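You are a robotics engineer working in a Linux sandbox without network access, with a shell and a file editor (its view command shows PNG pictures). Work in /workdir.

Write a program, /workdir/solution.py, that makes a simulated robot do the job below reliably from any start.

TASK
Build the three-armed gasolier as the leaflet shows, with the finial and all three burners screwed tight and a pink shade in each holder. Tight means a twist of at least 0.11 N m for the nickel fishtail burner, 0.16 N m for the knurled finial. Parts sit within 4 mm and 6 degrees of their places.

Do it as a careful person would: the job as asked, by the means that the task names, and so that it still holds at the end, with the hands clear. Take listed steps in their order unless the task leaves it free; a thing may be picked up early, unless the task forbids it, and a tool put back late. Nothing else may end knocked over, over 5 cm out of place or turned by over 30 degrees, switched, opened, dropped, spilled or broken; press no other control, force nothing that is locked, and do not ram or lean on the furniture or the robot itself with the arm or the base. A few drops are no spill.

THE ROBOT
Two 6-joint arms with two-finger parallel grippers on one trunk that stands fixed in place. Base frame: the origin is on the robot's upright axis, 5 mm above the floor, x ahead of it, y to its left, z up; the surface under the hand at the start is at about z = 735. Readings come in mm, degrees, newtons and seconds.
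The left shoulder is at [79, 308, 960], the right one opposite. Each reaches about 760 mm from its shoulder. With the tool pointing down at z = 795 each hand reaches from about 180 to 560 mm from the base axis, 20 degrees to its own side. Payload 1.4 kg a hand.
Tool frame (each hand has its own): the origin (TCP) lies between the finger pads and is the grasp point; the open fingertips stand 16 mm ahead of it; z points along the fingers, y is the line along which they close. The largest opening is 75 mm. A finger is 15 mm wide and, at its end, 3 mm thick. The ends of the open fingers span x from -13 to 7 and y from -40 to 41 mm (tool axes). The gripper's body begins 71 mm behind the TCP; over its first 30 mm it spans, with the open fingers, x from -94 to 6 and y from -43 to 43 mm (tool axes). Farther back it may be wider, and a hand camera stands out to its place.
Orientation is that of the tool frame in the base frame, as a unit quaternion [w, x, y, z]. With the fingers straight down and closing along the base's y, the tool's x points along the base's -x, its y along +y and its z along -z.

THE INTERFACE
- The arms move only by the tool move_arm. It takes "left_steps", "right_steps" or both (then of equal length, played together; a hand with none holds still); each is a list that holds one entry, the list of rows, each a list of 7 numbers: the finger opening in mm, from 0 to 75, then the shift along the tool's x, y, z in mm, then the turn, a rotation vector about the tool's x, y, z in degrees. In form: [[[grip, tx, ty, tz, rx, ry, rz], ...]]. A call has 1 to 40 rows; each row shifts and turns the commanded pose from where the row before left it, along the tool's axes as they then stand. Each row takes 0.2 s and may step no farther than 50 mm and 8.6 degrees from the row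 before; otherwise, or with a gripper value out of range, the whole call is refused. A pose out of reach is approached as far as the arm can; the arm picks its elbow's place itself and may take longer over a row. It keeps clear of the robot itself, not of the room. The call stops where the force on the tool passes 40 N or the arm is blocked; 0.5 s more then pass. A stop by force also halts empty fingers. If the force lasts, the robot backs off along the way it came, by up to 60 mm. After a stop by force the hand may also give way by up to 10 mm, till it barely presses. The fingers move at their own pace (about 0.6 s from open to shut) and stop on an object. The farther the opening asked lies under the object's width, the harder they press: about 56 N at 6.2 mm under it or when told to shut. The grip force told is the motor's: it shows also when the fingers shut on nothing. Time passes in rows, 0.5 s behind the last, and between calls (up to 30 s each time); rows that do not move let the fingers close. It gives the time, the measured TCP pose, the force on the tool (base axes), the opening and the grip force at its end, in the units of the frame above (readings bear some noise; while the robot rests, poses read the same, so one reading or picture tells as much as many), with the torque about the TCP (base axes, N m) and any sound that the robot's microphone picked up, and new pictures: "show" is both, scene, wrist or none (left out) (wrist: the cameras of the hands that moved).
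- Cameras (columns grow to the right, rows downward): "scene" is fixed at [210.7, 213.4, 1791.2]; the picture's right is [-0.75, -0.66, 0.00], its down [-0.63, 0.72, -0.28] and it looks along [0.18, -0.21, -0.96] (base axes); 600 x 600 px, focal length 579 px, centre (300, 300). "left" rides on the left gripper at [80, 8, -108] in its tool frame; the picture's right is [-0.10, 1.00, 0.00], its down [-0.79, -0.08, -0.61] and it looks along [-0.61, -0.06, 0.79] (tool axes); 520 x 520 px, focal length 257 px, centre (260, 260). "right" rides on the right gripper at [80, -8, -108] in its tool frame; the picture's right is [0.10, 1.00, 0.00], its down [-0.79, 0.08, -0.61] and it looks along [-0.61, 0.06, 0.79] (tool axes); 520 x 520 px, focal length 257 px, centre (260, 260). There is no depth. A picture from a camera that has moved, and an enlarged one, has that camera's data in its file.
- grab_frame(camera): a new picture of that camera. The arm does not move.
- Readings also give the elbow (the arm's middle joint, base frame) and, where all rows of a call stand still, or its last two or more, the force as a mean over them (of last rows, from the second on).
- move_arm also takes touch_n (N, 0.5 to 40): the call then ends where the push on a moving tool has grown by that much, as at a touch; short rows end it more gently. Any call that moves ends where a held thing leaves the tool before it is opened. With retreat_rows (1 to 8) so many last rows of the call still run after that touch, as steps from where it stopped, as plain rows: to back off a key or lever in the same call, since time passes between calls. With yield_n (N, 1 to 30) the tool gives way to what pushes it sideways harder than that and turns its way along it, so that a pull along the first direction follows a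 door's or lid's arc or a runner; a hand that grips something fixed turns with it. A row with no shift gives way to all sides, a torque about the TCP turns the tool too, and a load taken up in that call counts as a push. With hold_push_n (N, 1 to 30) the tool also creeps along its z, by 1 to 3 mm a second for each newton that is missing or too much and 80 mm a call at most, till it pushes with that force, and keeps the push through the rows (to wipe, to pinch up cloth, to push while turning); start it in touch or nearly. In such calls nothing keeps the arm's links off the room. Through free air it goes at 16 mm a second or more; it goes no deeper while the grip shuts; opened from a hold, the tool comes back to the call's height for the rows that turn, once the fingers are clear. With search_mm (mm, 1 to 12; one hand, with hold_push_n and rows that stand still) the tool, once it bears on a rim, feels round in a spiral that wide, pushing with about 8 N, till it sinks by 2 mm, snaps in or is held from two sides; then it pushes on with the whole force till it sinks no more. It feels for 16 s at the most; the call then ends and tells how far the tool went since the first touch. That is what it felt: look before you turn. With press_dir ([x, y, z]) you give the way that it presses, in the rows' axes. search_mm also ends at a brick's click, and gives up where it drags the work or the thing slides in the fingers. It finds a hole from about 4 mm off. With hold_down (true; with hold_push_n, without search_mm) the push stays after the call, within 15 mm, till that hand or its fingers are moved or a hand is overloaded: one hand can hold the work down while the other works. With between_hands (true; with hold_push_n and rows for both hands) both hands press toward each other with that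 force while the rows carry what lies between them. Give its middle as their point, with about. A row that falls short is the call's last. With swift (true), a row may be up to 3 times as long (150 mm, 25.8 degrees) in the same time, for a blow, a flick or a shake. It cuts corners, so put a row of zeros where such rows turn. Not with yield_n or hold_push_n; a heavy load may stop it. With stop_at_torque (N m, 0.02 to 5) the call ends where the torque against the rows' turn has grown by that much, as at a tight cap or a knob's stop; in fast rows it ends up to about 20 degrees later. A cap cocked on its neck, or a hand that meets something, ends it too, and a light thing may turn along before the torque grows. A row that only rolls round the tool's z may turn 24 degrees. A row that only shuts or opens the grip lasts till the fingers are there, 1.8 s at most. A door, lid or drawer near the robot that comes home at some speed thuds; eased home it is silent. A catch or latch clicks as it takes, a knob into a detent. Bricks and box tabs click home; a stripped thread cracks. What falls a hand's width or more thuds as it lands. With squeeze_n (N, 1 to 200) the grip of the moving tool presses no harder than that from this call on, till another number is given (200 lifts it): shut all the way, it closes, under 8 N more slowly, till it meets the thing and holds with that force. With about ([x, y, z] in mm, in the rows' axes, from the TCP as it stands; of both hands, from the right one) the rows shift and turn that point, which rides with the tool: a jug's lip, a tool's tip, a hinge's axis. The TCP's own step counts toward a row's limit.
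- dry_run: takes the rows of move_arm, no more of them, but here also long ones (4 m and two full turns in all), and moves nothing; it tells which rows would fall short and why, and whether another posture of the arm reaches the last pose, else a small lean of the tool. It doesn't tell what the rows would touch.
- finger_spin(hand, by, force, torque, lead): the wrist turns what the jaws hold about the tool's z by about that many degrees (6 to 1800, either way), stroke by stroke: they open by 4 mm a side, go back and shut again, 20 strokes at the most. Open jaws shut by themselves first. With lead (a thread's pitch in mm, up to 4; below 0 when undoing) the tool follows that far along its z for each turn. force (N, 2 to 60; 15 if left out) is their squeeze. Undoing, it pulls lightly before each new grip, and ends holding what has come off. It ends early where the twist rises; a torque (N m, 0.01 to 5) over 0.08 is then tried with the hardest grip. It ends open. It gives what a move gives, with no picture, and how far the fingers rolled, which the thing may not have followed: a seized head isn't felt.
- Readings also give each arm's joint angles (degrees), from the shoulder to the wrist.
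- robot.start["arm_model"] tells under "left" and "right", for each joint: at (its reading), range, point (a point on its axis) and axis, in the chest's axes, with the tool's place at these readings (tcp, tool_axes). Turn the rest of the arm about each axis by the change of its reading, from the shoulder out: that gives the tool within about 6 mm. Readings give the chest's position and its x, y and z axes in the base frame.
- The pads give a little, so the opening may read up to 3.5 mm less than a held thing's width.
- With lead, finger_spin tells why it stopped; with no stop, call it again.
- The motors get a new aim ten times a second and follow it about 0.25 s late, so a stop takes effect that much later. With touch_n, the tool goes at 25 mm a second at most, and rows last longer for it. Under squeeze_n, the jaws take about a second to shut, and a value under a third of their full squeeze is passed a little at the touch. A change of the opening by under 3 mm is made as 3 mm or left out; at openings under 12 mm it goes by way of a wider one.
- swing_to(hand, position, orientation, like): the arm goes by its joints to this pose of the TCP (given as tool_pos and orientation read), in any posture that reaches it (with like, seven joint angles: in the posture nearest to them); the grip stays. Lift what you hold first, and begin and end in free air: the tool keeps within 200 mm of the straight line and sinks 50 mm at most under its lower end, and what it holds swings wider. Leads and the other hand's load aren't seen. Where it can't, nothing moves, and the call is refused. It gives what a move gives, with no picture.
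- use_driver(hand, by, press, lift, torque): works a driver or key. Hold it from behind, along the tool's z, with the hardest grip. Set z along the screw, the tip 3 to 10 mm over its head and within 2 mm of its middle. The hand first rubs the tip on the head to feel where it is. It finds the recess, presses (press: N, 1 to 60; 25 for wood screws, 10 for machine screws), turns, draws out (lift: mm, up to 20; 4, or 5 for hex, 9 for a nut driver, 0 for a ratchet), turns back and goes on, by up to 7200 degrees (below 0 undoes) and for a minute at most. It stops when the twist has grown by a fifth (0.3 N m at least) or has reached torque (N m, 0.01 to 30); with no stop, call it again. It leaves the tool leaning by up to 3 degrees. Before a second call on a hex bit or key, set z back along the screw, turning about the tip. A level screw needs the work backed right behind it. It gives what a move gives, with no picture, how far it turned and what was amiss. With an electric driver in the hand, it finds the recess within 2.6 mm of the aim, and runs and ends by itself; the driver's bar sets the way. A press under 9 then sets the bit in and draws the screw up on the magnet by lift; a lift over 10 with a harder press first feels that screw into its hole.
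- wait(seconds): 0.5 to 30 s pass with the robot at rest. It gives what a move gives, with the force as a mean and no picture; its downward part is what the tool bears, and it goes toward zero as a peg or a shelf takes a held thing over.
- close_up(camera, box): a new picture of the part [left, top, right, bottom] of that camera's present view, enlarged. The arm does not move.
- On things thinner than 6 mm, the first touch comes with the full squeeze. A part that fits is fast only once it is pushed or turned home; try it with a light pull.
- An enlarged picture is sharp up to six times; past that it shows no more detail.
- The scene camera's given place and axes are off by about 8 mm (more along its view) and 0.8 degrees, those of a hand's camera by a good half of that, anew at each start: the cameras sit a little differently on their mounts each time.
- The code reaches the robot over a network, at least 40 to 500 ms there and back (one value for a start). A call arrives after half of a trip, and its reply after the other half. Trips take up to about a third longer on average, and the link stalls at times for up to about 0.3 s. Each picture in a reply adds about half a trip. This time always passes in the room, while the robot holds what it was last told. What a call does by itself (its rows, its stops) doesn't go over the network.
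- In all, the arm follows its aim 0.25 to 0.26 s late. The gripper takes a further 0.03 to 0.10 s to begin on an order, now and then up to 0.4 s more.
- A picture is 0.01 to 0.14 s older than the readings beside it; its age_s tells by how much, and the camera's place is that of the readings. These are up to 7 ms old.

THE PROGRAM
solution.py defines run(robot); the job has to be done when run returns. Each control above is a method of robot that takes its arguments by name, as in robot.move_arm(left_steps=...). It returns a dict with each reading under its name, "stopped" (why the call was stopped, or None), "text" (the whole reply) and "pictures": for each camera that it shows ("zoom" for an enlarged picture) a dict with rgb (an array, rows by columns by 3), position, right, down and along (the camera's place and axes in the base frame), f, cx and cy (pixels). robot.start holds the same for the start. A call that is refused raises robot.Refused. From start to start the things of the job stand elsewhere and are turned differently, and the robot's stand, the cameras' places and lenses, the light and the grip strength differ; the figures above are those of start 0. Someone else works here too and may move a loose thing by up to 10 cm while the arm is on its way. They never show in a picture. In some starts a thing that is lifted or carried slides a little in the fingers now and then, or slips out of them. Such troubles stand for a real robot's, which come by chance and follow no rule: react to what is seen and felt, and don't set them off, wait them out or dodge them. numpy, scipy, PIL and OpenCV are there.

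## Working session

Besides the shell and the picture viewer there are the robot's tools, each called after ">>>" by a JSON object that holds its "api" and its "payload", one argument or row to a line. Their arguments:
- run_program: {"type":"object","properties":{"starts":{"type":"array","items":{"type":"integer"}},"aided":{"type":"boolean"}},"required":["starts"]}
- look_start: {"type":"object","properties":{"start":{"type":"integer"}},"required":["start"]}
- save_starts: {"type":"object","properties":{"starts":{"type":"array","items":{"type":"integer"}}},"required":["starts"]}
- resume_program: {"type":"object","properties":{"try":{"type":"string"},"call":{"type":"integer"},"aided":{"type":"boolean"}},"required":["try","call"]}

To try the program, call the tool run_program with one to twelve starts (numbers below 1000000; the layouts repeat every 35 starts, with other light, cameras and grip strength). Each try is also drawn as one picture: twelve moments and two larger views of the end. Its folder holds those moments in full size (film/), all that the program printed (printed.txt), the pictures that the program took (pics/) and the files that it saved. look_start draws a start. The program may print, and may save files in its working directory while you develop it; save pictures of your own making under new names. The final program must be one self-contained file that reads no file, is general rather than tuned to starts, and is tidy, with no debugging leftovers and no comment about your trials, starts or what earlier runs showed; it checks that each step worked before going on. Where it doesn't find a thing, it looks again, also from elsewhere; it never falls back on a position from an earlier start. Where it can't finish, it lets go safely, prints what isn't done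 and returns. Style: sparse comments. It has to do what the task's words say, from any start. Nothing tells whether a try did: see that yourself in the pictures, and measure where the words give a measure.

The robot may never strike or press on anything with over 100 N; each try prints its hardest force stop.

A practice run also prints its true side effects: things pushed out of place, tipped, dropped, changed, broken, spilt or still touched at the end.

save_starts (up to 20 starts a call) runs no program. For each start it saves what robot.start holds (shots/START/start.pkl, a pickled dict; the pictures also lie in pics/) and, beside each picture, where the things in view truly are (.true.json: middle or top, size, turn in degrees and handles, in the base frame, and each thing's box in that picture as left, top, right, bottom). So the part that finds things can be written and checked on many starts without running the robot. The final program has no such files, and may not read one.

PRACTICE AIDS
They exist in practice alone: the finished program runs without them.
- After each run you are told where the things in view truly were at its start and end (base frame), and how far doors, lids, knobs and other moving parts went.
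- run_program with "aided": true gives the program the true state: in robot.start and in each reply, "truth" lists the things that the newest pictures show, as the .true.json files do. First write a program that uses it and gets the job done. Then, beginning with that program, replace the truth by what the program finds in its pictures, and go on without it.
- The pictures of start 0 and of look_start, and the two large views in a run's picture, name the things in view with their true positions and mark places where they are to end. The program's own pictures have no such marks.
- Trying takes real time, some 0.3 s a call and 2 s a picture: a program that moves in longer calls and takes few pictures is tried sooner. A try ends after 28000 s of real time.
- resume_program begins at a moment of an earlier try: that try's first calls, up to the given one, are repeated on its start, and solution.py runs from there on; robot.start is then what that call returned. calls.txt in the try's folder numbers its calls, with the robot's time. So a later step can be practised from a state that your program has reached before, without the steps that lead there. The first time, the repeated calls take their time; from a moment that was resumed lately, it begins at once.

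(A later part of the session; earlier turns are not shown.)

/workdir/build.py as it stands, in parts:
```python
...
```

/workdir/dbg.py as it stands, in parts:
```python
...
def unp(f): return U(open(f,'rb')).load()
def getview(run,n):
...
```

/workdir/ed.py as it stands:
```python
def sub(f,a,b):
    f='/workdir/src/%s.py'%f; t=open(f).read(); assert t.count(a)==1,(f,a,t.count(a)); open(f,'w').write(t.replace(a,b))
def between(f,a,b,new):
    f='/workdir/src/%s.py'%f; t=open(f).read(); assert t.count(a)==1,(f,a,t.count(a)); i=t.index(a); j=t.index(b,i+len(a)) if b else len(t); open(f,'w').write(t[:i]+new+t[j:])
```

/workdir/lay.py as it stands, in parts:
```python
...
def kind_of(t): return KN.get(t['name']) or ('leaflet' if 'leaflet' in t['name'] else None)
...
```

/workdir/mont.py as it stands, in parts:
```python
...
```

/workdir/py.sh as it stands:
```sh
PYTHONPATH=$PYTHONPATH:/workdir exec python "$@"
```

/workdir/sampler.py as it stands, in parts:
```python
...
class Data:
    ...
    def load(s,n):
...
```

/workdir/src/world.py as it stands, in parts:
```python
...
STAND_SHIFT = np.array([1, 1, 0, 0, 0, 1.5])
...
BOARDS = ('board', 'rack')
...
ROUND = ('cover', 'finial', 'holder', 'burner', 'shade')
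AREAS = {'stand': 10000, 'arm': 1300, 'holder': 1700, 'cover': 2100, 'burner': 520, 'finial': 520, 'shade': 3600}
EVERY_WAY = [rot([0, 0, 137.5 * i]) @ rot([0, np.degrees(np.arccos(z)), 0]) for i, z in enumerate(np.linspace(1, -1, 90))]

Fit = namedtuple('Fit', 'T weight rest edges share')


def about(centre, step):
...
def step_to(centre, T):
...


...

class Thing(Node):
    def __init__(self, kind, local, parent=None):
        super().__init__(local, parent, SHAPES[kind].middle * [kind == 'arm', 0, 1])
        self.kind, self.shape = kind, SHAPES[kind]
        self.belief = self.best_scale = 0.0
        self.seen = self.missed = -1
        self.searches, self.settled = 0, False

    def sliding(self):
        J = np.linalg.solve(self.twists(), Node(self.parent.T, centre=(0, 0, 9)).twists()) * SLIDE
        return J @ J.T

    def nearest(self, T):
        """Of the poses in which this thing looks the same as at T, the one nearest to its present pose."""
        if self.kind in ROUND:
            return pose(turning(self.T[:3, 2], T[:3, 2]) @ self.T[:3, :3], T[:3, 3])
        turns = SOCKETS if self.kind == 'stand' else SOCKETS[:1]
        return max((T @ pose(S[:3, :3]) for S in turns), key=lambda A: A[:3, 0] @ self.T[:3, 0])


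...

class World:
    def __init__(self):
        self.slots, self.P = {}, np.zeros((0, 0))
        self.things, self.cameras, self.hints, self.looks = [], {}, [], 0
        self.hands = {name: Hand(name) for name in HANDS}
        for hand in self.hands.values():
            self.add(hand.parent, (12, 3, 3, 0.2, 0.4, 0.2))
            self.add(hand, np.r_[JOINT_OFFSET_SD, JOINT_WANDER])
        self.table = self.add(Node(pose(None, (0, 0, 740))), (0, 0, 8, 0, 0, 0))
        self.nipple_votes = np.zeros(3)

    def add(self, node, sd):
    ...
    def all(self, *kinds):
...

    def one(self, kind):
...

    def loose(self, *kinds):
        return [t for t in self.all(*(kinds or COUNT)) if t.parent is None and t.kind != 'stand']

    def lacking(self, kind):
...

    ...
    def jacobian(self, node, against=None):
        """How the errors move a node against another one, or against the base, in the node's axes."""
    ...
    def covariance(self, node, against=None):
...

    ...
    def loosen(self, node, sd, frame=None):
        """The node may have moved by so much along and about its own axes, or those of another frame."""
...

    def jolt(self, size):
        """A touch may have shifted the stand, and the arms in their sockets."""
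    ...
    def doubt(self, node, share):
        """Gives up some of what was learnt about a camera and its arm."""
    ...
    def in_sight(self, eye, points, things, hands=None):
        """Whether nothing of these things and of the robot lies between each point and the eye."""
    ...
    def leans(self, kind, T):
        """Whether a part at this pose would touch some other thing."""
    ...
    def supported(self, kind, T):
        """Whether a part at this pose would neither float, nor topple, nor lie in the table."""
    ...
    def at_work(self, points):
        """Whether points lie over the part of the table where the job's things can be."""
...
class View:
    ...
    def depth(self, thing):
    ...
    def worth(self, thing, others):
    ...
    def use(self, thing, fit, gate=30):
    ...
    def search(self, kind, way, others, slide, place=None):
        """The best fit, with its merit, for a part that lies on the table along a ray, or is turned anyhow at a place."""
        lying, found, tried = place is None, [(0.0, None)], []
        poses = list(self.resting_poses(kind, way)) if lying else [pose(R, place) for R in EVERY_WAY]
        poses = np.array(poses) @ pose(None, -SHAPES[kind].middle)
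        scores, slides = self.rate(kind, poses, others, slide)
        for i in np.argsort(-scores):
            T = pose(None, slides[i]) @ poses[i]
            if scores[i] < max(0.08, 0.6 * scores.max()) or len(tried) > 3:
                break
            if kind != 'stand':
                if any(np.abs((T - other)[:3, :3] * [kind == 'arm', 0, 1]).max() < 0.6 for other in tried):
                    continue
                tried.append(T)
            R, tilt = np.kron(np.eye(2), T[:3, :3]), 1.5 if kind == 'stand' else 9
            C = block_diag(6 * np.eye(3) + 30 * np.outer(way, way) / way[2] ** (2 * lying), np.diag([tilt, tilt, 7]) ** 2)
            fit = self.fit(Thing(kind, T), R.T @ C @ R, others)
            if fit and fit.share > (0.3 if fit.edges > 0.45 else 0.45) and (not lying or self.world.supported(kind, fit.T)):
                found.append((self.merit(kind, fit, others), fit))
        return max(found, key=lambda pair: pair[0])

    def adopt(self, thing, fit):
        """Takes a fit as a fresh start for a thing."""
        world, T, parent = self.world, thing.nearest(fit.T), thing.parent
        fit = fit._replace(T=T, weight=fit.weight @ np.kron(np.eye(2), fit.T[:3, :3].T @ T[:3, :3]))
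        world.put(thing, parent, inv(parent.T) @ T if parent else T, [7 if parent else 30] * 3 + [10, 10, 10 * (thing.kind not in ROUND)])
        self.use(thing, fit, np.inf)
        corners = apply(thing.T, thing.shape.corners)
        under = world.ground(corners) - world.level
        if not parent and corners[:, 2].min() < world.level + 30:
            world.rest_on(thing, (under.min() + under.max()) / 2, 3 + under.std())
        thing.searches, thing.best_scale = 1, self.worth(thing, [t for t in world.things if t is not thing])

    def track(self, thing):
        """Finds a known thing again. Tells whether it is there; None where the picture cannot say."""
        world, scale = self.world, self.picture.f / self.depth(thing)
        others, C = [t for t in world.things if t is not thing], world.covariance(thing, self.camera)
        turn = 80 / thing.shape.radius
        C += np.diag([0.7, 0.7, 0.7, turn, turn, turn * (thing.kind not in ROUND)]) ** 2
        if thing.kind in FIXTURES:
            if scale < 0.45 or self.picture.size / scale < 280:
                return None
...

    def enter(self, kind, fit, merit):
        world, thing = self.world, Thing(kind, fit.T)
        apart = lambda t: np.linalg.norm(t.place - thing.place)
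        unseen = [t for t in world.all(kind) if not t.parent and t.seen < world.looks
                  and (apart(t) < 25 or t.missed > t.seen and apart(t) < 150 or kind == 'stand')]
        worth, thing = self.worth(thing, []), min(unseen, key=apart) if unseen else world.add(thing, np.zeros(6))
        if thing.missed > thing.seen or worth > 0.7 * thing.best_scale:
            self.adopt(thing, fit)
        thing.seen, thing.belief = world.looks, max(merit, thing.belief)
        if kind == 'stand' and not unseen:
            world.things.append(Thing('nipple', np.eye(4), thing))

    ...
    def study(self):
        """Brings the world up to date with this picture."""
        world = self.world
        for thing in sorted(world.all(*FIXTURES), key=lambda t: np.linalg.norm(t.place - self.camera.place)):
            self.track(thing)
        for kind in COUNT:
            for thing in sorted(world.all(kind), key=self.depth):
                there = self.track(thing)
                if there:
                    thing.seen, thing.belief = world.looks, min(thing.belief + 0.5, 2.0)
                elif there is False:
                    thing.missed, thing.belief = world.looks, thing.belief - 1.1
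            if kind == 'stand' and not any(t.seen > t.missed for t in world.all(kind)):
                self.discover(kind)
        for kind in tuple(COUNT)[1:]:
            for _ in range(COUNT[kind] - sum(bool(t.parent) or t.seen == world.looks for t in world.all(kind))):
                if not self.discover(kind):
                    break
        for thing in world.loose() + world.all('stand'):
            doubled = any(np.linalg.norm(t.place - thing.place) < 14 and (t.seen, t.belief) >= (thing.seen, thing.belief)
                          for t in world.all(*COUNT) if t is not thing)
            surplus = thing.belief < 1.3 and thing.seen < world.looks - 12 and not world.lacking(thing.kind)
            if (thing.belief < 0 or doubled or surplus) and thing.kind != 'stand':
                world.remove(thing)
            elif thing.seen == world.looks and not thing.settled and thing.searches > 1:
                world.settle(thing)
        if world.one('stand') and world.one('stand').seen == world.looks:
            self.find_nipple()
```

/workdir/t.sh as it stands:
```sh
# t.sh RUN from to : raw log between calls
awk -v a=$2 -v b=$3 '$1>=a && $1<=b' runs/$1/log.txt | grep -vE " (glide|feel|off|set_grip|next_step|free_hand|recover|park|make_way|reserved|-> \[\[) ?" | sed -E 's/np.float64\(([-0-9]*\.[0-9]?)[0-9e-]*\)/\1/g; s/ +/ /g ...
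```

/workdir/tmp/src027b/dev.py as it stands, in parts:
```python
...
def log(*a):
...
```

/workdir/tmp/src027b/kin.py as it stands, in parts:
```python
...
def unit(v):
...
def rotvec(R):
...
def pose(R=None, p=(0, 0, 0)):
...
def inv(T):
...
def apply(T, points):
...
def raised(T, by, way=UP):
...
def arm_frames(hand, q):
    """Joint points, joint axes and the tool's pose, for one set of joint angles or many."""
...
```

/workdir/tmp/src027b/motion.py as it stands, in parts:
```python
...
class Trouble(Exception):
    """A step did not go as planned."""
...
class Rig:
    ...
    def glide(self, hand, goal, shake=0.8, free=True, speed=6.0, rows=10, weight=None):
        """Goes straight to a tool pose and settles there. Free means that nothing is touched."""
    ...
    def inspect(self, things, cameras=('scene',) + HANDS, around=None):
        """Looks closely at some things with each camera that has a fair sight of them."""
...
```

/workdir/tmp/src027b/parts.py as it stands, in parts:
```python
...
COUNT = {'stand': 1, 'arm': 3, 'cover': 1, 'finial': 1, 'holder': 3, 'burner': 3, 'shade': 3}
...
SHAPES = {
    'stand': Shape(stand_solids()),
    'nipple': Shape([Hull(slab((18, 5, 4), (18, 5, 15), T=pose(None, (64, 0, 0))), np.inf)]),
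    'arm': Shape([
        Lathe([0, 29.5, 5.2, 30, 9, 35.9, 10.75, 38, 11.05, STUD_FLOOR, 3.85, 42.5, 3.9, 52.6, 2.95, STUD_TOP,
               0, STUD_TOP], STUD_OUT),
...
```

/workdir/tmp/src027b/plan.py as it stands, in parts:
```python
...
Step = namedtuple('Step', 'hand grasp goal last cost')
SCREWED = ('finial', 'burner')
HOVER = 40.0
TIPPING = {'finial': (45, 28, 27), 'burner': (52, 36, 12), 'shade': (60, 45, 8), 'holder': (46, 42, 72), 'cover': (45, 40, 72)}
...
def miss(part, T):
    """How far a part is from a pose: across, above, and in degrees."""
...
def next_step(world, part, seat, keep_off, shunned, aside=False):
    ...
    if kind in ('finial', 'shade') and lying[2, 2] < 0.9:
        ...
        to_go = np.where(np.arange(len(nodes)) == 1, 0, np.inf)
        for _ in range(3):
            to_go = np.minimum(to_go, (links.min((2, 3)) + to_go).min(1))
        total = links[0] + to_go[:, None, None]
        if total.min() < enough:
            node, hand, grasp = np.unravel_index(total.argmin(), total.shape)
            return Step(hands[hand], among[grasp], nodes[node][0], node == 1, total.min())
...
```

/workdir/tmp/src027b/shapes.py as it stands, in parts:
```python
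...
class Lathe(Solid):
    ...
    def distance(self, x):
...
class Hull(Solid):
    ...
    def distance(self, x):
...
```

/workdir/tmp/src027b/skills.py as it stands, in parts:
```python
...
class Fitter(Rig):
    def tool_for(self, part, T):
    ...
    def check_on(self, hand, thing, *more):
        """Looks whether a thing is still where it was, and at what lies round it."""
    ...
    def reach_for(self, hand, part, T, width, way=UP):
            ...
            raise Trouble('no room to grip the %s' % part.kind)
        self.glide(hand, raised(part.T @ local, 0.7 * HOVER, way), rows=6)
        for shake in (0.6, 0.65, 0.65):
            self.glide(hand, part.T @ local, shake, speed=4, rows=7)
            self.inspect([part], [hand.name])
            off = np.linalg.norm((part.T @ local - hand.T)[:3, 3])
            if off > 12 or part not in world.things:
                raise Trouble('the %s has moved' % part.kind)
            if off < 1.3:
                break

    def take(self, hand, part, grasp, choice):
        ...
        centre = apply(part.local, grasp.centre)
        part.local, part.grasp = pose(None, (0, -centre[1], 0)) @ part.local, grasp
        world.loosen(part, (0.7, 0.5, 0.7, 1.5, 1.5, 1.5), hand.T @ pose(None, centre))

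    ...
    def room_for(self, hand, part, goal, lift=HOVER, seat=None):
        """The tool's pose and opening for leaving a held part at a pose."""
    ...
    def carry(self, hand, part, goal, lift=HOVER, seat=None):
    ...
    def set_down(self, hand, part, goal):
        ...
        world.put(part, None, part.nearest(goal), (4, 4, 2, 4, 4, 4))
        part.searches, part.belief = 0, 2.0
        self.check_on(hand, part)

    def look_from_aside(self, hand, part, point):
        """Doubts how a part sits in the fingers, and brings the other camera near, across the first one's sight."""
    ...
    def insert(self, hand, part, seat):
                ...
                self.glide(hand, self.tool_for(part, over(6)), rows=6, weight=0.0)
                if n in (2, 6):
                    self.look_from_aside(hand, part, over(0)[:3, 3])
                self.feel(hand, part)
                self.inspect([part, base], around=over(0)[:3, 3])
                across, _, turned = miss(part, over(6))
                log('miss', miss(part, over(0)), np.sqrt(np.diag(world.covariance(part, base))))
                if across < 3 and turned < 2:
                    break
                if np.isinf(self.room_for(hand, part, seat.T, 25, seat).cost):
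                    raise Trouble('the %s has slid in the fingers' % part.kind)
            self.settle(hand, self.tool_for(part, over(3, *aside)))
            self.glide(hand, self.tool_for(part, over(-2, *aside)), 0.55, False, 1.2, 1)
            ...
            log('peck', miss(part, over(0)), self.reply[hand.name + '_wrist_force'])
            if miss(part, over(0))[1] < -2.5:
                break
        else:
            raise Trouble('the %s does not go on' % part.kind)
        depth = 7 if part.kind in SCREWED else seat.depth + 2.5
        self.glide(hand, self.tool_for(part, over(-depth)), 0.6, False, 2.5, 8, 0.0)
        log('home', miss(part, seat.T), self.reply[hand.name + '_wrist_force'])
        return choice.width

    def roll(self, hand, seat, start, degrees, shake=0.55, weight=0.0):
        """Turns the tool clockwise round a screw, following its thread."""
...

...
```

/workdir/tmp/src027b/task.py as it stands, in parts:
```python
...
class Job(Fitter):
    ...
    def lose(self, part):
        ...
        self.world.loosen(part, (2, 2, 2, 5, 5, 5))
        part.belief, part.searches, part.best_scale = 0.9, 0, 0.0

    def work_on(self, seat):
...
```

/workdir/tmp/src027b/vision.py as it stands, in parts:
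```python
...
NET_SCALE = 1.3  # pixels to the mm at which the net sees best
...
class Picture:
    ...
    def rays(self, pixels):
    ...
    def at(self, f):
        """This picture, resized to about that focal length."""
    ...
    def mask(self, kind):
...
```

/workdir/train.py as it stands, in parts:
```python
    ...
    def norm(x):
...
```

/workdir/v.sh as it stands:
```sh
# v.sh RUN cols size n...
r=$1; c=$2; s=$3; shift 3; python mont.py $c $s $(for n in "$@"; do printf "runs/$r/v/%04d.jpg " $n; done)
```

View /workdir/tmp/m.png

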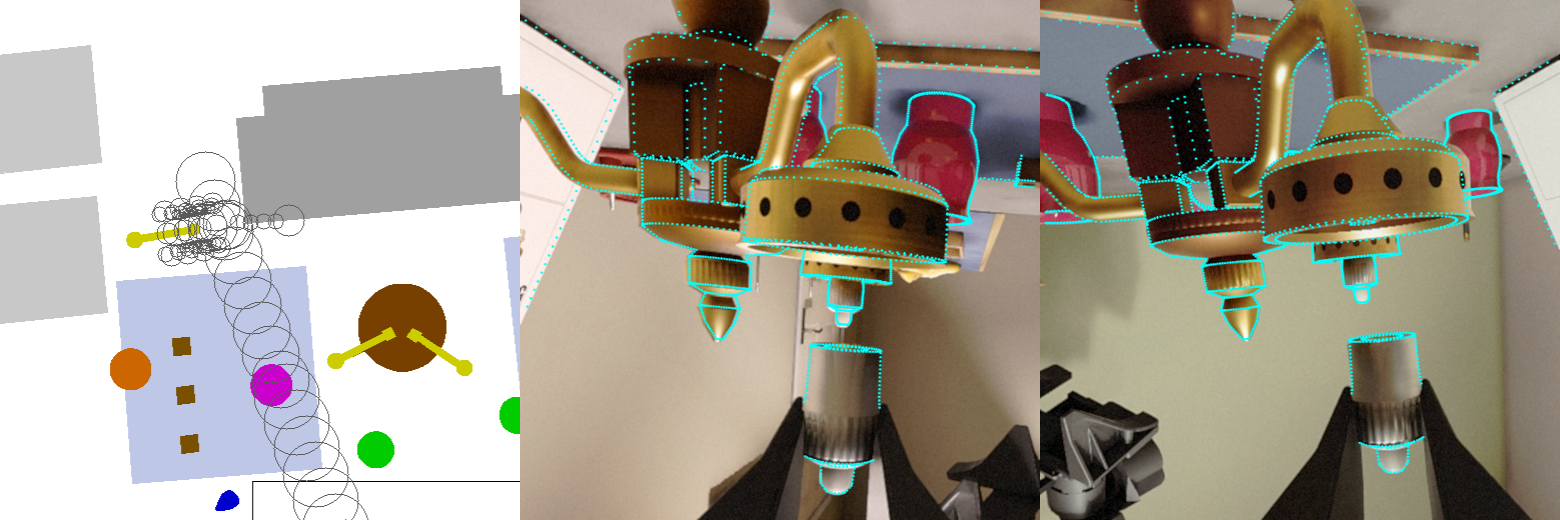

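```bash
cd /workdir && cat > tmp/a.py <<'E'
from dbg import *
run='027_start178'
J=[json.load(open(f)) for f in glob.glob(f'runs/{run}/pics/*.json')]
for n in (115,151,152,157,160,174,209,738):
    v=getview(run,n); h=v.camera.parent
    for j in J:
      if abs(j['f']-v.picture.f)<.2 and abs(j['cx']-.5-v.picture.centre[0])<.2 and abs(j['cy']-.5-v.picture.centre[1])<.2 and np.linalg.norm(j['position']-v.camera.place)<40:
        T=pose(np.column_stack([j[k] for k in ('right','down','along')]),j['position']); M=inv(arm_frames(h.name,h.q)[2])@T
        print(n,M[:3,3],rotvec(M[:3,:3]))
    print(n,[(u['name'][-12:],u['centre'],u['yaw'],u['tilt']) for u in v.truth if np.linalg.norm(np.array(u['centre'])-(509,568,770))<30])
    R=v.world.one('rack'); print('   rack',R.place,rotvec(R.T[:3,:3]),rotvec(h.parent.T[:3,:3]),v.camera.local[:3,3])
E
sh py.sh tmp/a.py
```

```text
115 [  79.29    6.93 -107.93] [-28.48 -31.39  91.75]
115 [('scroll arm', [509.0, 568.0, 770.0], 100.0, 3)]
   rack [315.31 487.53 757.54] [-0.    0.05  4.54] [ 0.1  -0.52  0.07] [  76.76    9.39 -100.91]
151 [  79.1     7.05 -107.77] [-28.47 -31.36  91.76]
151 [('scroll arm', [509.0, 568.0, 770.0], 100.0, 3)]
   rack [315.18 488.03 757.31] [-0.01  0.07  4.55] [ 0.12 -0.56  0.09] [  76.47    9.4  -100.47]
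152 [  79.1     5.82 -107.  ] [-28.4  -31.48  91.62]
152 [('scroll arm', [509.0, 568.0, 770.0], 100.0, 3)]
   rack [315.18 488.03 757.31] [-0.01  0.07  4.56] [ 0.12 -0.56  0.09] [  76.47    9.41 -100.47]
157 [  79.43    7.03 -107.79] [-28.52 -31.38  91.75]
157 [('scroll arm', [509.0, 568.0, 770.0], 100.0, 3)]
   rack [315.17 488.07 757.27] [-0.01  0.08  4.56] [ 0.11 -0.55  0.09] [  76.48    9.41 -100.49]
160 [  79.17    6.8  -107.4 ] [-28.53 -31.34  91.73]
160 [('scroll arm', [509.0, 568.0, 770.0], 100.0, 3)]
   rack [315.17 488.07 757.26] [-0.01  0.08  4.56] [ 0.11 -0.55  0.09] [  76.49    9.41 -100.51]
174 [  78.99    7.01 -107.83] [-28.52 -31.39  91.76]
174 [('scroll arm', [509.0, 569.0, 770.0], 100.0, 3)]
   rack [303.8  493.78 757.22] [-0.01  0.07  4.77] [ 0.09 -0.55  0.09] [  76.53    9.43 -100.49]
209 [  79.6     7.12 -107.54] [-28.53 -31.42  91.84]
209 []
   rack [314.3  487.85 757.17] [-0.02  0.08  4.49] [ 0.09 -0.53  0.08] [ 76.6    9.31 -99.84]
738 [  80.79   -7.57 -108.42] [-30.58 -27.76  81.14]
738 []
   rack [313.96 489.15 758.1 ] [-0.03  0.09  4.55] [-0.1  -0.97 -0.11] [  78.33   -0.54 -108.43]
```

```bash
cd /workdir && cat > tmp/a.py <<'E'
from dbg import *
R=np.load('tmp/err.npy'); out=[]
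for r in R[(R[:,0]==178)&(R[:,2]==1)]:
    W=unp(f'runs/027_start178/v/{int(r[1]):04d}.pkl')[0]; h=W.hands['left']; out.append(np.r_[r[1],r[3:],h.place-arm_frames('left',h.q)[2][:3,3],h.place])
np.set_printoptions(precision=0); print(np.array(out)[:26])
E
sh py.sh tmp/a.py; grep -h "TEXT" runs/027_start178/log.txt | cut -c1-170| head -5
```

```text
[[  52.   37.   35.   92.   58.   91.  -86.    0.   -1.   -0.    1.  -12.   -3.  392.  100.  836.]
 [  78.  -28.   19.  117.   50.   91.   31.    0.   -1.   -1.    6.    9.   -4.  299.  412.  835.]
 [ 157.  -21.   66.   42.   71.  117.   77.  -10.    1.    4.    5.    6.   -1.  528.  521.  804.]
 [ 180.  -33.   48.   90.   17.   86.   71.    0.   -1.   -2.    0.   10.   11.  515.  545.  785.]
 [ 212.  -50.   34.   99.   35.   79.  -32.   -1.   -0.   -1.   -3.   16.    3.  321.  617.  816.]
 [ 216.  -62.   44.   87.   56.   72.   80.   -1.    0.   -1.   -5.   17.   -0.  321.  619.  820.]
 [ 246.   -4.   16.  108.   60.   71.   91.    0.   -1.   -1.    4.    2.    3.  383.  230.  910.]
 [ 308.  -81.   33.  120.   58.   70.   13.   -0.    1.    1.  -11.   18.  -12.  141.  480.  805.]
 [ 331.   26.   51.   84.   61.   59.   52.   -0.   -0.   -1.    0.   -6.   -4.  337.   30.  811.]
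 [ 337.   57.   45.   73.   67.   90.   82.   -1.   -1.    1.   -4.  -17.   -2.  252.  -99.  846.]
 [ 355.  -14.   37.   89.   59.   90.  -30.    0.    1.   -1.    5.    4.   -3.  400.  410.  834.]
 [ 397.    6.   16.  107.   62.   91.  112.    1.    1.   -0.    7.   -1.    5.  384.  229.  894.]
 [ 407.   19.   16.  108.   62.   91. -114.    1.    2.   -1.    4.   -6.    3.  383.  229.  889.]
 [ 466.    6.   17.  108.   61.   91.  111.   -0.   -1.   -0.    6.   -3.    4.  382.  227.  884.]
 [ 472.    5.   21.  103.   62.   91.   84.   -0.    1.    0.    6.   -3.    2.  381.  226.  884.]
 [ 508.    6.   18.  133.   51.   91.  -12.   -0.    0.    1.    4.   -4.   -9.  212.  292.  811.]
 [ 525.   30.   42.   91.   54.   75.   74.   -0.   -0.    1.    2.   -9.    0.  348.   27.  815.]
 [ 529.   56.   42.   90.   67.   99.  -29.   -1.    0.    2.   -7.  -15.  -10.  260.   58.  815.]
 [ 553.  -33.   16.  122.   59.   51.   74.   -1.    0.    0.   -2.   11.    0.  335.  327.  907.]
 [ 558.   49.   39.   90.   56.   90.  -81.    0.    0.    1.   -4.  -14.   -1.  340.   21.  820.]
 [ 588.   23.   14.  105.   66.   91.   80.   -0.   -1.    0.    3.  -10.    2.  323.  140.  911.]
 [ 594.   65.   55.   65.   28.   91.   -5.   -1.   -1.    1.   -7.  -13.    5.  305. -226.  820.]
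 [ 626.   44.   54.   59.   71.   90.   93.   -0.    0.   -1.   -0.  -13.   -1.  368.  -72.  835.]
 [ 641.    5.    7.  110.   69.   90.  -90.   -0.    0.    1.    5.   -3.    1.  339.  320.  926.]
 [ 667.  -13.    5.  121.   61.   90.  112.    1.    1.    1.    6.    4.    5.  336.  322.  894.]
 [ 677.    3.    5.  121.   60.   90. -112.   -1.    1.    0.    5.   -1.    3.  336.  323.  889.]]
```

```bash
cd /workdir && cat > tmp/e.py <<'E'
from ed import *
between('world','    def track(self, thing):','    def enter(self','''    def leeway(self, thing):
        turn = 80 / thing.shape.radius
        return self.world.covariance(thing, self.camera) + np.diag([0.7, 0.7, 0.7, turn, turn, turn * thing.keyed]) ** 2

    def track_fixture(self, thing):
        world, scale = self.world, self.picture.f / self.depth(thing)
        if scale > 0.45 and self.picture.size / scale > 280:
            fit = self.fit(thing, self.leeway(thing) + np.diag([8, 8, 0, 0, 0, 2]) ** 2, world.besides(thing))
            if fit and fit.edges > 0.25 and not self.use(thing, fit, 20) and fit.edges > 0.35:
                world.loosen(thing, (6, 6, 0, 0, 0, 1.5))
                world.doubt(self.camera, 0.05)
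                self.use(thing, fit, 60)

    def refit(self, thing, others):
        """Fits a held part that may have slid, or a mounted one that may have been pushed."""
        world, tilt = self.world, min(120 / thing.shape.radius, 4.5)
        J = 3 * world.jacobian(thing)[:, world.slots[world.one('stand')]] * STAND_SHIFT
        wide = thing.sliding() if thing.held else np.diag([2, 2, 2, tilt, tilt, 1.5 * thing.keyed]) ** 2 + J @ J.T
        return self.fit(thing, self.leeway(thing) + wide, others)

    def accept(self, thing, fit, others, trusted):
        """Takes a fit in. One that is at odds with what is known counts only where it is trusted."""
        world, turn = self.world, 160 / thing.shape.radius
        if self.use(thing, fit, 12):
            return True
        firm = self.fit(thing, world.covariance(thing, self.camera) + np.diag([0.1, 0.1, 0.1, 0, 0, 0]), others)
        if firm and firm.edges > fit.edges - 0.04:
            self.use(thing, firm, 20)
            return True
        if not trusted:
            return False
        if thing.held:
            world.slide(thing, min(1, 0.25 + np.linalg.norm(apply(fit.T, thing.centre) - thing.place) / 4))
        else:
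            world.loosen(thing, (2, 2, 2, turn, turn, 3 * thing.keyed))
            if thing.parent:
                world.jolt(2)
        world.doubt(self.camera, 0.03)
        thing.settled = False
        return self.use(thing, fit)

    def track(self, thing):
        """Finds a known thing again. Tells whether it is there; None where the picture cannot say."""
        world, kind, scale = self.world, thing.kind, self.picture.f / self.depth(thing)
        others, way = world.besides(thing), unit(thing.place - self.camera.place)
        shown, share = self.share(thing, others)
        if shown < (0.1 if kind == 'stand' else 0.25) or scale * thing.shape.radius < 11:
            return None
        scale = min(scale, 3) * shown ** (1 if thing.held else 2)
        fit = self.fit(thing, self.leeway(thing), others) or NO_FIT
        alike = fit.share > 0.25 if thing.parent else fit.share > 0.45 and world.supported(kind, fit.T)
        if thing.parent and (thing.held or shown > 0.4) and scale > 0.6 and (not alike or fit.edges < 0.4):
            rival = self.refit(thing, others)
            if rival and rival.edges > max(0.4, fit.edges + 0.1):
                fit, alike = rival, True
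        fair = shown > 0.4 and scale > min(1.0, 0.7 * thing.best_scale)
        doubted = not alike or fit.edges < 0.3 or thing.searches < 3 or scale > 1.3 * thing.best_scale
        if not thing.parent and fair and shown > 0.6 and doubted and way[2] < -0.2:
            merit, rival = self.search(kind, way, others, 12)
            thing.searches, thing.best_scale = thing.searches + 1, max(thing.best_scale, scale)
            if rival.edges > np.clip(thing.match - 0.08, 0.25, 0.42) and merit > (alike and self.merit(kind, fit, others) + 0.07):
                return self.adopt(thing, rival)
        if kind in ROUND and fair and scale > 1 and fit.edges < 0.36:
            if thing.held or (kind in SCREWED if thing.parent else world.leans(kind, thing.T)):
                rival = self.search(kind, way, others, 10, thing.place)[1]
                if rival.edges > max(0.47, fit.edges + 0.2):
                    return self.adopt(thing, rival)
        if alike and fit.edges > 0.15 or fit.edges > 0.4:
            if self.accept(thing, fit, others, alike and fit.edges > 0.36 and (thing.held or fair)):
                thing.match = max(fit.edges, thing.match - 0.07) if fair else thing.match
                return True
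        thing.match -= 0.1 * fair
        return False if shown > 0.5 and share < 0.3 and not alike else None

    def landing(self, kind, way, things):
        """Where the middle of a part that came along a ray would be stopped by one of these things."""
        eye = self.camera.place
        points = eye + np.outer(np.arange(60, (self.world.level + 10 - eye[2]) / min(way[2], -0.1), 4), way)
        gaps = np.min([t.shape.distance(apply(inv(t.T), points)) for t in things], 0)
        near = np.flatnonzero(gaps < SHAPES[kind].radius / 2)
        return points[near[0]] if len(near) else None

    def discover(self, kind):
        """Explains patches of a kind's mask that no known thing covers, by new or moved parts."""
        world, eye, R = self.world, self.camera.place, self.camera.T[:3, :3]
        dip = max(0.3, -(R @ self.picture.rays(np.full(2, self.picture.size / 2)))[2])
        level = self.picture.at(NET_SCALE * (eye[2] - world.level) / dip)
        rows, columns = np.nonzero(level.mask(kind) > 0.5)
        ways = level.rays(4.0 * np.column_stack([columns, rows]) + 1.5) @ R.T
        far = (eye[2] - world.level - 12) / np.maximum(-ways[:, 2], 0.01)
        points = eye + ways * far[:, None]
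        known = [t for t in world.all('leaflet', 'nipple', *COUNT) if t.parent or t.seen == world.looks]
        anywhere = kind in world.fallen and kind in ROUND and world.lacking(kind)
        covering = [t for t in known if t.kind in (kind, 'leaflet') or not anywhere]
        left = np.zeros(level.mask(kind).shape, np.uint8)
        left[rows, columns] = 2 - (world.in_sight(eye, points + 60 * ways, covering) & world.at_work(points))
        left = ((left == 1) & (cv2.dilate(left, None) == 1)).astype(np.uint8)
        patches = (cv2.connectedComponents(cv2.dilate(left, None))[1] * left)[rows, columns]
        areas = np.bincount(patches, (4 * far / level.f) ** 2 * (ways @ R[:, 2]) ** 3 * (patches > 0), 1)
        for patch in np.argsort(-areas)[:4]:
            own = patches == patch
            if areas[patch] < 0.3 * AREAS[kind]:
                break
            way = unit(ways[own].mean(0))
            if self.picture.f / far[own].mean() / (way @ R[:, 2]) * SHAPES[kind].radius < 12 or way[2] > -0.2:
                continue
            slide = SHAPES[kind].radius * (0.3 if 0.7 < areas[patch] / AREAS[kind] < 1.4 else 0.6)
            merit, fit = self.search(kind, way, known + world.all('rack'), slide)
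            place = self.landing(kind, way, known + world.all(*BOARDS)) if anywhere and fit.edges < 0.45 else None
            if place is not None:
                rival = self.search(kind, way, known, slide, place)
                if rival[1].edges > max(0.42, fit.edges + 0.1) and world.supported(kind, rival[1].T):
                    merit, fit = rival
            if merit > 0.45 and fit.edges > 0.22:
                self.enter(kind, fit, merit)
                return True
            world.hints.append((kind, points[own].mean(0) if place is None else place))
        return False

''')
sub('world',"self.worth(thing, [t for t in world.things if t is not thing])\n","self.worth(thing, world.besides(thing)), fit.edges\n        return True\n")
sub('world',"        thing.searches, thing.best_scale = 1,","        thing.searches, thing.best_scale, thing.match = 1,")
sub('world',"[10, 10, 10 * (thing.kind not in ROUND)])","[10, 10, 10 * thing.keyed])")
sub('world',"[(0.0, None)], []","[(0.0, NO_FIT)], []")
sub('world',"Fit = namedtuple('Fit', 'T weight rest edges share')\n","Fit = namedtuple('Fit', 'T weight rest edges share')\nNO_FIT = Fit(None, None, None, 0.0, 0.0)\n")
sub('world',"AREAS = {","SCREWED = ('finial', 'burner')\nAREAS = {")
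sub('plan',"SCREWED = ('finial', 'burner')\n","")
sub('world',"""        self.kind, self.shape = kind, SHAPES[kind]
        self.belief = self.best_scale = 0.0
        self.seen = self.missed = -1
        self.searches, self.settled = 0, False
""","""        self.kind, self.shape = kind, SHAPES[kind]
        self.seen = self.missed = -1
        self.searches, self.settled = 0, False

    @property
    def keyed(self):
        return self.kind not in ROUND

    @property
    def held(self):
        return isinstance(self.parent, Hand)
""")
sub('world',"class Thing(Node):\n","class Thing(Node):\n    belief = best_scale = match = 0.0\n\n")
sub('world',"class World:\n","class World:\n    fallen = ()\n\n")
sub('world',"    def loose(self, *kinds):","""    def besides(self, thing):
        return [t for t in self.things if t is not thing]

    def loose(self, *kinds):""")
sub('world',"""self.camera.place)):
            self.track(thing)""","""self.camera.place)):
            self.track_fixture(thing)""")
sub('task',"""        part.belief, part.searches, part.best_scale = 0.9, 0, 0.0
""","""        self.world.fallen += (part.kind,)
        part.belief, part.searches, part.best_scale, part.match = 0.9, 0, 0.0, 0.0
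""")
sub('skills',"""        self.glide(hand, raised(part.T @ local, 0.7 * HOVER, way), rows=6)
        for shake in (0.6, 0.65, 0.65):
            self.glide(hand, part.T @ local, shake, speed=4, rows=7)
            self.inspect([part], [hand.name])
            off = np.linalg.norm((part.T @ local - hand.T)[:3, 3])
            if off > 12 or part not in world.things:
                raise Trouble('the %s has moved' % part.kind)
            if off < 1.3:
                break
""","""        for height, near_enough, most in ((0.7 * HOVER, 4, 18), (0, 1.3, 12)):
            for shake in (0.6, 0.65, 0.65):
                self.glide(hand, raised(part.T @ local, height, way), shake + 0.2 * bool(height), speed=4, rows=7)
                self.inspect([part], [hand.name])
                off = step_to(hand.place, raised(part.T @ local, height, way) @ inv(hand.T))
                if np.linalg.norm(off[:3]) > most or np.linalg.norm(off[3:]) > 15 or part not in world.things:
                    raise Trouble('the %s has moved' % part.kind)
                if np.linalg.norm(off[:3]) < near_enough:
                    break
""")
sub('skills',"""        part.local, part.grasp = pose(None, (0, -centre[1], 0)) @ part.local, grasp
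""","""        part.local, part.grasp, part.match = pose(None, (0, -centre[1], 0)) @ part.local, grasp, 0.0
""")
sub('skills',"part.searches, part.belief = 0, 2.0","part.searches, part.belief, part.match = 0, 2.0, 0.45")
sub('skills',"""                if n in (2, 6):
                    self.look_from_aside(hand, part, over(0)[:3, 3])
""","""                if n in (2, 6) or part.match < 0.36:
                    self.look_from_aside(hand, part, over(0)[:3, 3])
""")
sub('skills',"""                if across < 3 and turned < 2:
                    break
                if np.isinf(self.room_for(hand, part, seat.T, 25, seat).cost):
                    raise Trouble('the %s has slid in the fingers' % part.kind)
""","""                if across < 3 and turned < 2 and part.match > 0.36:
                    break
                if turned > 20 or np.isinf(self.room_for(hand, part, seat.T, 25, seat).cost):
                    raise Trouble('the %s has slid in the fingers' % part.kind)
            if part.match < 0.3:
                raise Trouble('the %s cannot be made out in the fingers' % part.kind)
""")
sub('skills',"log('miss', miss(part, over(0)),","log('miss', miss(part, over(0)), '%.2f' % part.match,")
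between('skills',"""            if miss(part, over(0))[1] < -2.5:""","""    def roll(""","""            if miss(part, over(0))[1] < -2.5:
                home = over(-7 if part.kind in SCREWED else -seat.depth - 2.5)
                self.glide(hand, self.tool_for(part, home), 0.6, False, 2.5, 8, 0.0)
                log('home', miss(part, seat.T), self.reply[hand.name + '_wrist_force'])
                if miss(part, over(0))[1] < -5:
                    return choice.width
        raise Trouble('the %s does not go on' % part.kind)

""")
sub('skills',"""        for _ in range(3):
            choice = self.carry(hand, part, seat.T, seat.clear + 25, seat)
            if self.check_on(hand, base, part):
                break
""","""        for _ in range(3):
            choice = self.carry(hand, part, seat.T, seat.clear + 25, seat)
            if self.check_on(hand, base, part) and miss(part, seat.T)[2] < 15:
                break
""")
E
sh py.sh tmp/e.py && cat > tmp/a.py <<'E'
from dbg import *
import lay
tilt=lambda T:np.degrees(np.arccos(np.clip(T[2,2],-1,1)))
for run,a,b,k in (('027_start200',730,800,'burner'),('027_start190',577,582,'burner'),('027_start190',637,680,'burner'),('027_start178',250,274,'finial')):
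  for n in range(a,b):
    if not os.path.exists(f'runs/{run}/v/{n:04d}.pkl'): continue
    v=getview(run,n); W=v.world; W.fallen=(k,); U_=[u for u in v.truth if lay.kind_of(u)==k]; T0={t:t.T for t in W.all(k)}; v.study()
    for t in W.all(k):
        u=min(U_,key=lambda u:np.linalg.norm(t.place-u['centre']))
        if t.seen==W.looks and not (t.parent and u['tilt']<3 and tilt(t.T)<3): print(run[-3:],n,'%.0f>%.0f/%d'%(tilt(T0[t]) if t in T0 else -1,tilt(t.T),u['tilt']),'d%.0f m%.2f'%(np.linalg.norm(t.place-u['centre']),t.match),end=' | ')
  print()
E
sh py.sh tmp/a.py
```

```text
200 730 0>7/0 d7 m0.39 | 200 731 7>6/0 d8 m0.52 | 200 734 4>1/0 d4 m0.46 | 200 735 20>16/0 d7 m0.34 | 200 736 17>0/0 d1 m0.43 | 200 738 50>1/0 d3 m0.55 | 200 739 50>1/0 d3 m0.52 | 200 745 50>11/0 d7 m0.35 | 200 754 2>3/49 d5 m0.19 | 200 755 3>3/49 d6 m0.26 | 200 758 2>52/51 d6 m0.63 | 200 759 2>51/51 d6 m0.62 | 200 768 2>2/52 d4 m0.32 | 200 769 1>51/52 d5 m0.50 | 200 771 1>1/52 d4 m0.19 | 200 772 1>1/52 d6 m0.21 | 200 773 1>52/52 d6 m0.50 | 200 785 -1>11/52 d327 m0.33 | 200 786 82>68/52 d362 m0.32 | 
190 577 0>3/54 d18 m0.22 | 190 578 3>54/54 d12 m0.60 | 190 580 3>56/54 d7 m0.66 | 190 581 3>3/54 d16 m0.21 | 
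190 642 2>3/55 d11 m0.16 | 190 644 -1>53/55 d7 m0.64 | 190 646 -1>77/90 d14 m0.33 | 190 647 -1>53/55 d7 m0.63 | 190 647 -1>76/90 d14 m0.39 | 190 649 -1>102/90 d7 m0.33 | 190 650 -1>11/90 d19 m0.38 | 190 652 32>90/90 d3 m0.64 | 190 655 32>91/90 d4 m0.46 | 190 657 -1>90/90 d4 m0.45 | 
178 250 66>66/113 d35 m0.00 | 178 251 66>66/113 d35 m0.17 | 178 252 66>66/113 d35 m0.00 | 178 255 -1>56/113 d4 m0.34 | 178 258 66>111/113 d7 m0.29 | 178 259 66>84/113 d5 m0.30 | 178 260 83>79/113 d6 m0.29 | 178 263 79>112/113 d3 m0.54 | 178 264 63>112/113 d4 m0.50 | 178 266 61>73/113 d15 m0.36 | 178 271 61>96/113 d5 m0.30 | 178 272 61>82/113 d5 m0.24 | 178 273 49>80/113 d20 m0.28 | 
```

```bash
cd /workdir && cat tmp/label.txt; sh t.sh 027_start190 18 57 130 | grep -v "travel\|check_on\|-> \|carry\|rise" | tail -34; sh v.sh 027_start190 5 380 46 47 50 52 54
```

```text
027_start200 796 670 [2795.  224. 7255.    0.]
027_start190 455 358 [1724.  120. 3646.    0.]
19  right x1.1 0.4s sta hol(2) bur sha(2)
20  right x2.8 0.2s hol
21  scene x6.3 0.2s sha
24  right x2.3 0.1s hol
26  right x2.3 0.1s hol
28  right x2.3 0.1s hol
31  right x2.3 0.2s hol bur
32  scene x6.3 0.2s hol
32  put_aside right holder[201 -85 781]
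32  set_down right holder[201 -85 781] [ 320.4 -153.7 743.1]/0
34  right x1.2 0.4s sta hol bur bur sha hol
35  right x2.3 0.2s hol bur bur
38  let_go right holder[ 322 -153 750] 71.00
41  right x1.1 0.7s sta hol bur sha hol
42  right x2.8 0.2s hol
42  prepare
42  unblock burner[181 99 744]
42  fetch burner[181 99 744]
42  awkward [(45.4, array([ 0 , -0.1, 0.4, 0.7, -0.4, -1 , 0.5, -0.4])), (46.5, array([ 0 , 0 , 0.3, 0.7, -0.5, 0.8, 0.3, -0.4]))]
42  awkward [(2.9, array([ 0.3, -0.1, -0.1, -0.1, 0.9, -0.8, 0.1, 0 ])), (3.9, array([ 0.3, -0.1, 0.5, -0.6, 0.8, 0.8, 0.1, -0.1])
42  drag burner[181 99 744] left (1.62 [186.6 89.3 770.4]/46 0 [0.3 0 1 ])
42  reach_for left burner[181 99 744] [186.6 89.3 770.4]/46 0 [0.3 0 1 ]
42  face right [385.1 52.4 851.1] 480.47 <function Rig.park.<locals>.cost at 0x7f92bbdb28e0> 170
45  left x1.2 0.4s bur sha cov arm arm
46  left x3.1 0.1s bur
47  scene x6.3 0.1s bur sha
50  left x2.5 0.1s bur
52  left x2.5 0.1s bur-
54  left x2.5 0.1s gone:burner
54  TROUBLE the burner has moved
56  prepare
56  move_stand [402.5 21.3 733.4]/0
56  take left stand[385 52 801] g(-50,6,0.0) (0 [385 52.1 850 ]/0 30 [0 0 1])
56  reach_for left stand[385 52 801] [385 52.1 850 ]/0 30 [0 0 1]
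```

View /workdir/tmp/m.png

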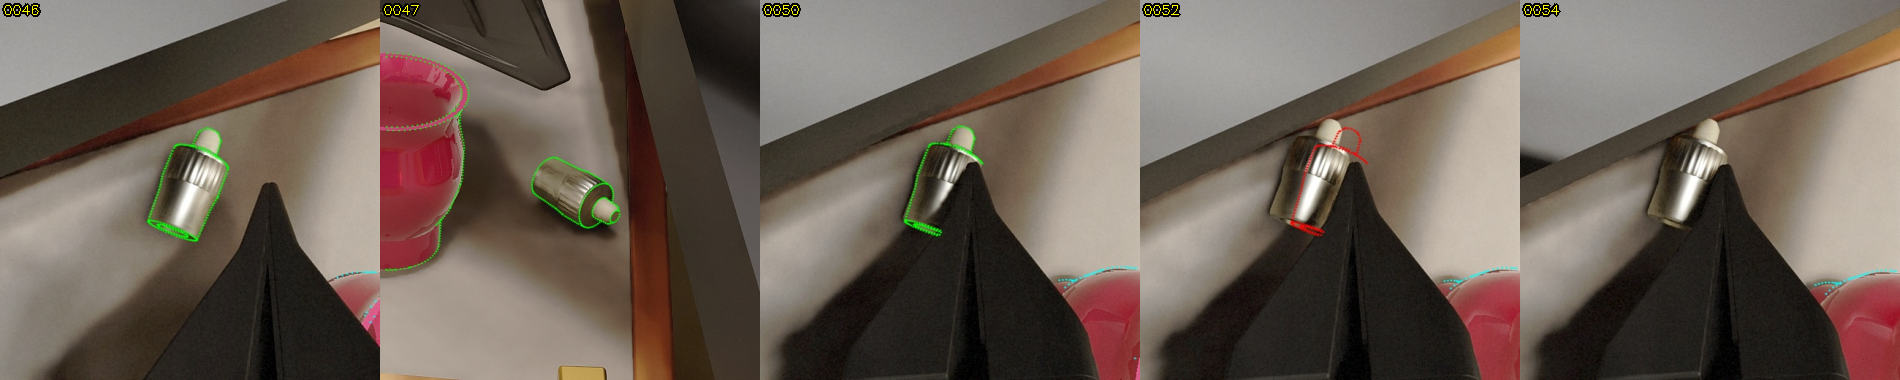

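```bash
cd /workdir && cat > tmp/a.py <<'E'
from dbg import *
last=None
for n in range(1,900):
    f=f'runs/027_start190/v/{n:04d}.pkl'
    if os.path.exists(f):
        U_=[(u['centre'],u['yaw'],u['tilt']) for u in unp(f)[7] if 'burner' in u['name'] and u['centre'][0]<230]
        if U_ and U_!=last: print(n,U_); last=U_
E
sh py.sh tmp/a.py; grep -E "awkward|fetch" runs/027_start190/log.txt | tail -6 | cut -c1-200; sh t.sh 027_start178 298 333 130 | grep -v "travel\|check_on\|-> \|carry\|rise" | head -30
```

```text
3 [([182.0, 101.0, 742.0], -140.0, 90)]
50 [([181.0, 100.0, 742.0], -140.0, 90)]
52 [([176.0, 96.0, 743.0], -140.0, 90)]
54 [([175.0, 96.0, 742.0], -139.0, 90)]
59 [([164.0, 79.0, 743.0], -127.0, 90)]
 907  2124  fetch burner[161.  76. 745.]
 907  2124    awkward [(np.float64(63.928714909935856), array([-0. ,  0.6,  0.4, -0.3, -1. ,  0.9,  0.7, -1. ])), (np.float64(150.47059838419213), array([-0. ,  0.4,  0.4, -0.1, -0. ,  0.8,  0.5, -0.5
 907  2124    awkward [(np.float64(49.07147903266432), array([-0.4,  1. , -0.2,  1. , -0.3,  0.3,  0.3, -1. ])), (np.float64(89.97617222838548), array([ 0.3, -0. ,  0.1, -0. ,  0.7, -0.1,  0.6, -0.4])
 907  2124  fetch burner[161.  76. 745.]
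 907  2124    awkward [(np.float64(63.928714909935856), array([-0. ,  0.6,  0.4, -0.3, -1. ,  0.9,  0.7, -1. ])), (np.float64(150.47059838419213), array([-0. ,  0.4,  0.4, -0.1, -0. ,  0.8,  0.5, -0.5
 907  2124    awkward [(np.float64(49.07147903266432), array([-0.4,  1. , -0.2,  1. , -0.3,  0.3,  0.3, -1. ])), (np.float64(89.97617222838548), array([ 0.3, -0. ,  0.1, -0. ,  0.7, -0.1,  0.6, -0.4])
298  scene x8.5 0.2s
298  TROUBLE the finial has moved
299  unblock finial[148 452 759]
299  fetch finial[148 452 759]
299  awkward [(2.3, array([ 0.7, -0 , -0.5, 0 , -0 , 0 , -0 , 0.2])), (474.6, array([ 0.3, -0.2, -0.7, -0.6, 0.2, 0.2, 0.9, -0.8])
299  drag finial[148 452 759] left (0.50 [147.9 464.5 784.3]/53 0 [-0.1 0.5 0.9])
299  reach_for left finial[148 452 759] [147.9 464.5 784.3]/53 0 [-0.1 0.5 0.9]
301  left x1.1 0.4s hol sha fin hol
302  left x2.9 0.5s fin(5)
303  right x6.1 0.4s fin(2) hol
304  scene x8.5 0.1s fin
304  TROUBLE the finial has moved
305  unblock finial[150 452 754]
305  fetch finial[150 452 754]
305  awkward [(0.7, array([-0.9, -0 , -0.3, 1 , 0.2, -0.4, -0 , 0.2])), (464.1, array([ 0.6, -0.8, 0.6, 0.7, -0.9, 0.5, 0.8, -0.4]
305  pick finial[150 452 754] left g(-146,24,0.3) (0.26 [143.9 463.2 765.3]/33 34.10 [-0.1 0.4 0.9])
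305  take left finial[150 452 754] g(-146,24,0.3) (0.26 [143.9 463.2 765.3]/33 34.10 [-0.1 0.4 0.9])
305  reach_for left finial[150 452 754] [143.9 463.2 765.3]/33 34.10 [-0.1 0.4 0.9]
307  left x1.0 0.6s sha fin
308  left x2.6 0.1s fin
309  right x6.1 0.1s fin hol
312  left x2.1 0.3s fin
314  left x2.1 0.3s fin bur+new
316  left x2.1 0.4s fin bur
319  left x2.1 0.3s fin gone:burner
319  put_aside left finial[147 467 787]
319  set_down left finial[147 467 787] [337.5 30.5 769.5]/67
321  left x1.0 0.6s sta hol bur hol bur sha fin(2) bur
322  left x2.1 0.5s hol bur fin bur
323  right x4.7 0.1s fin
```

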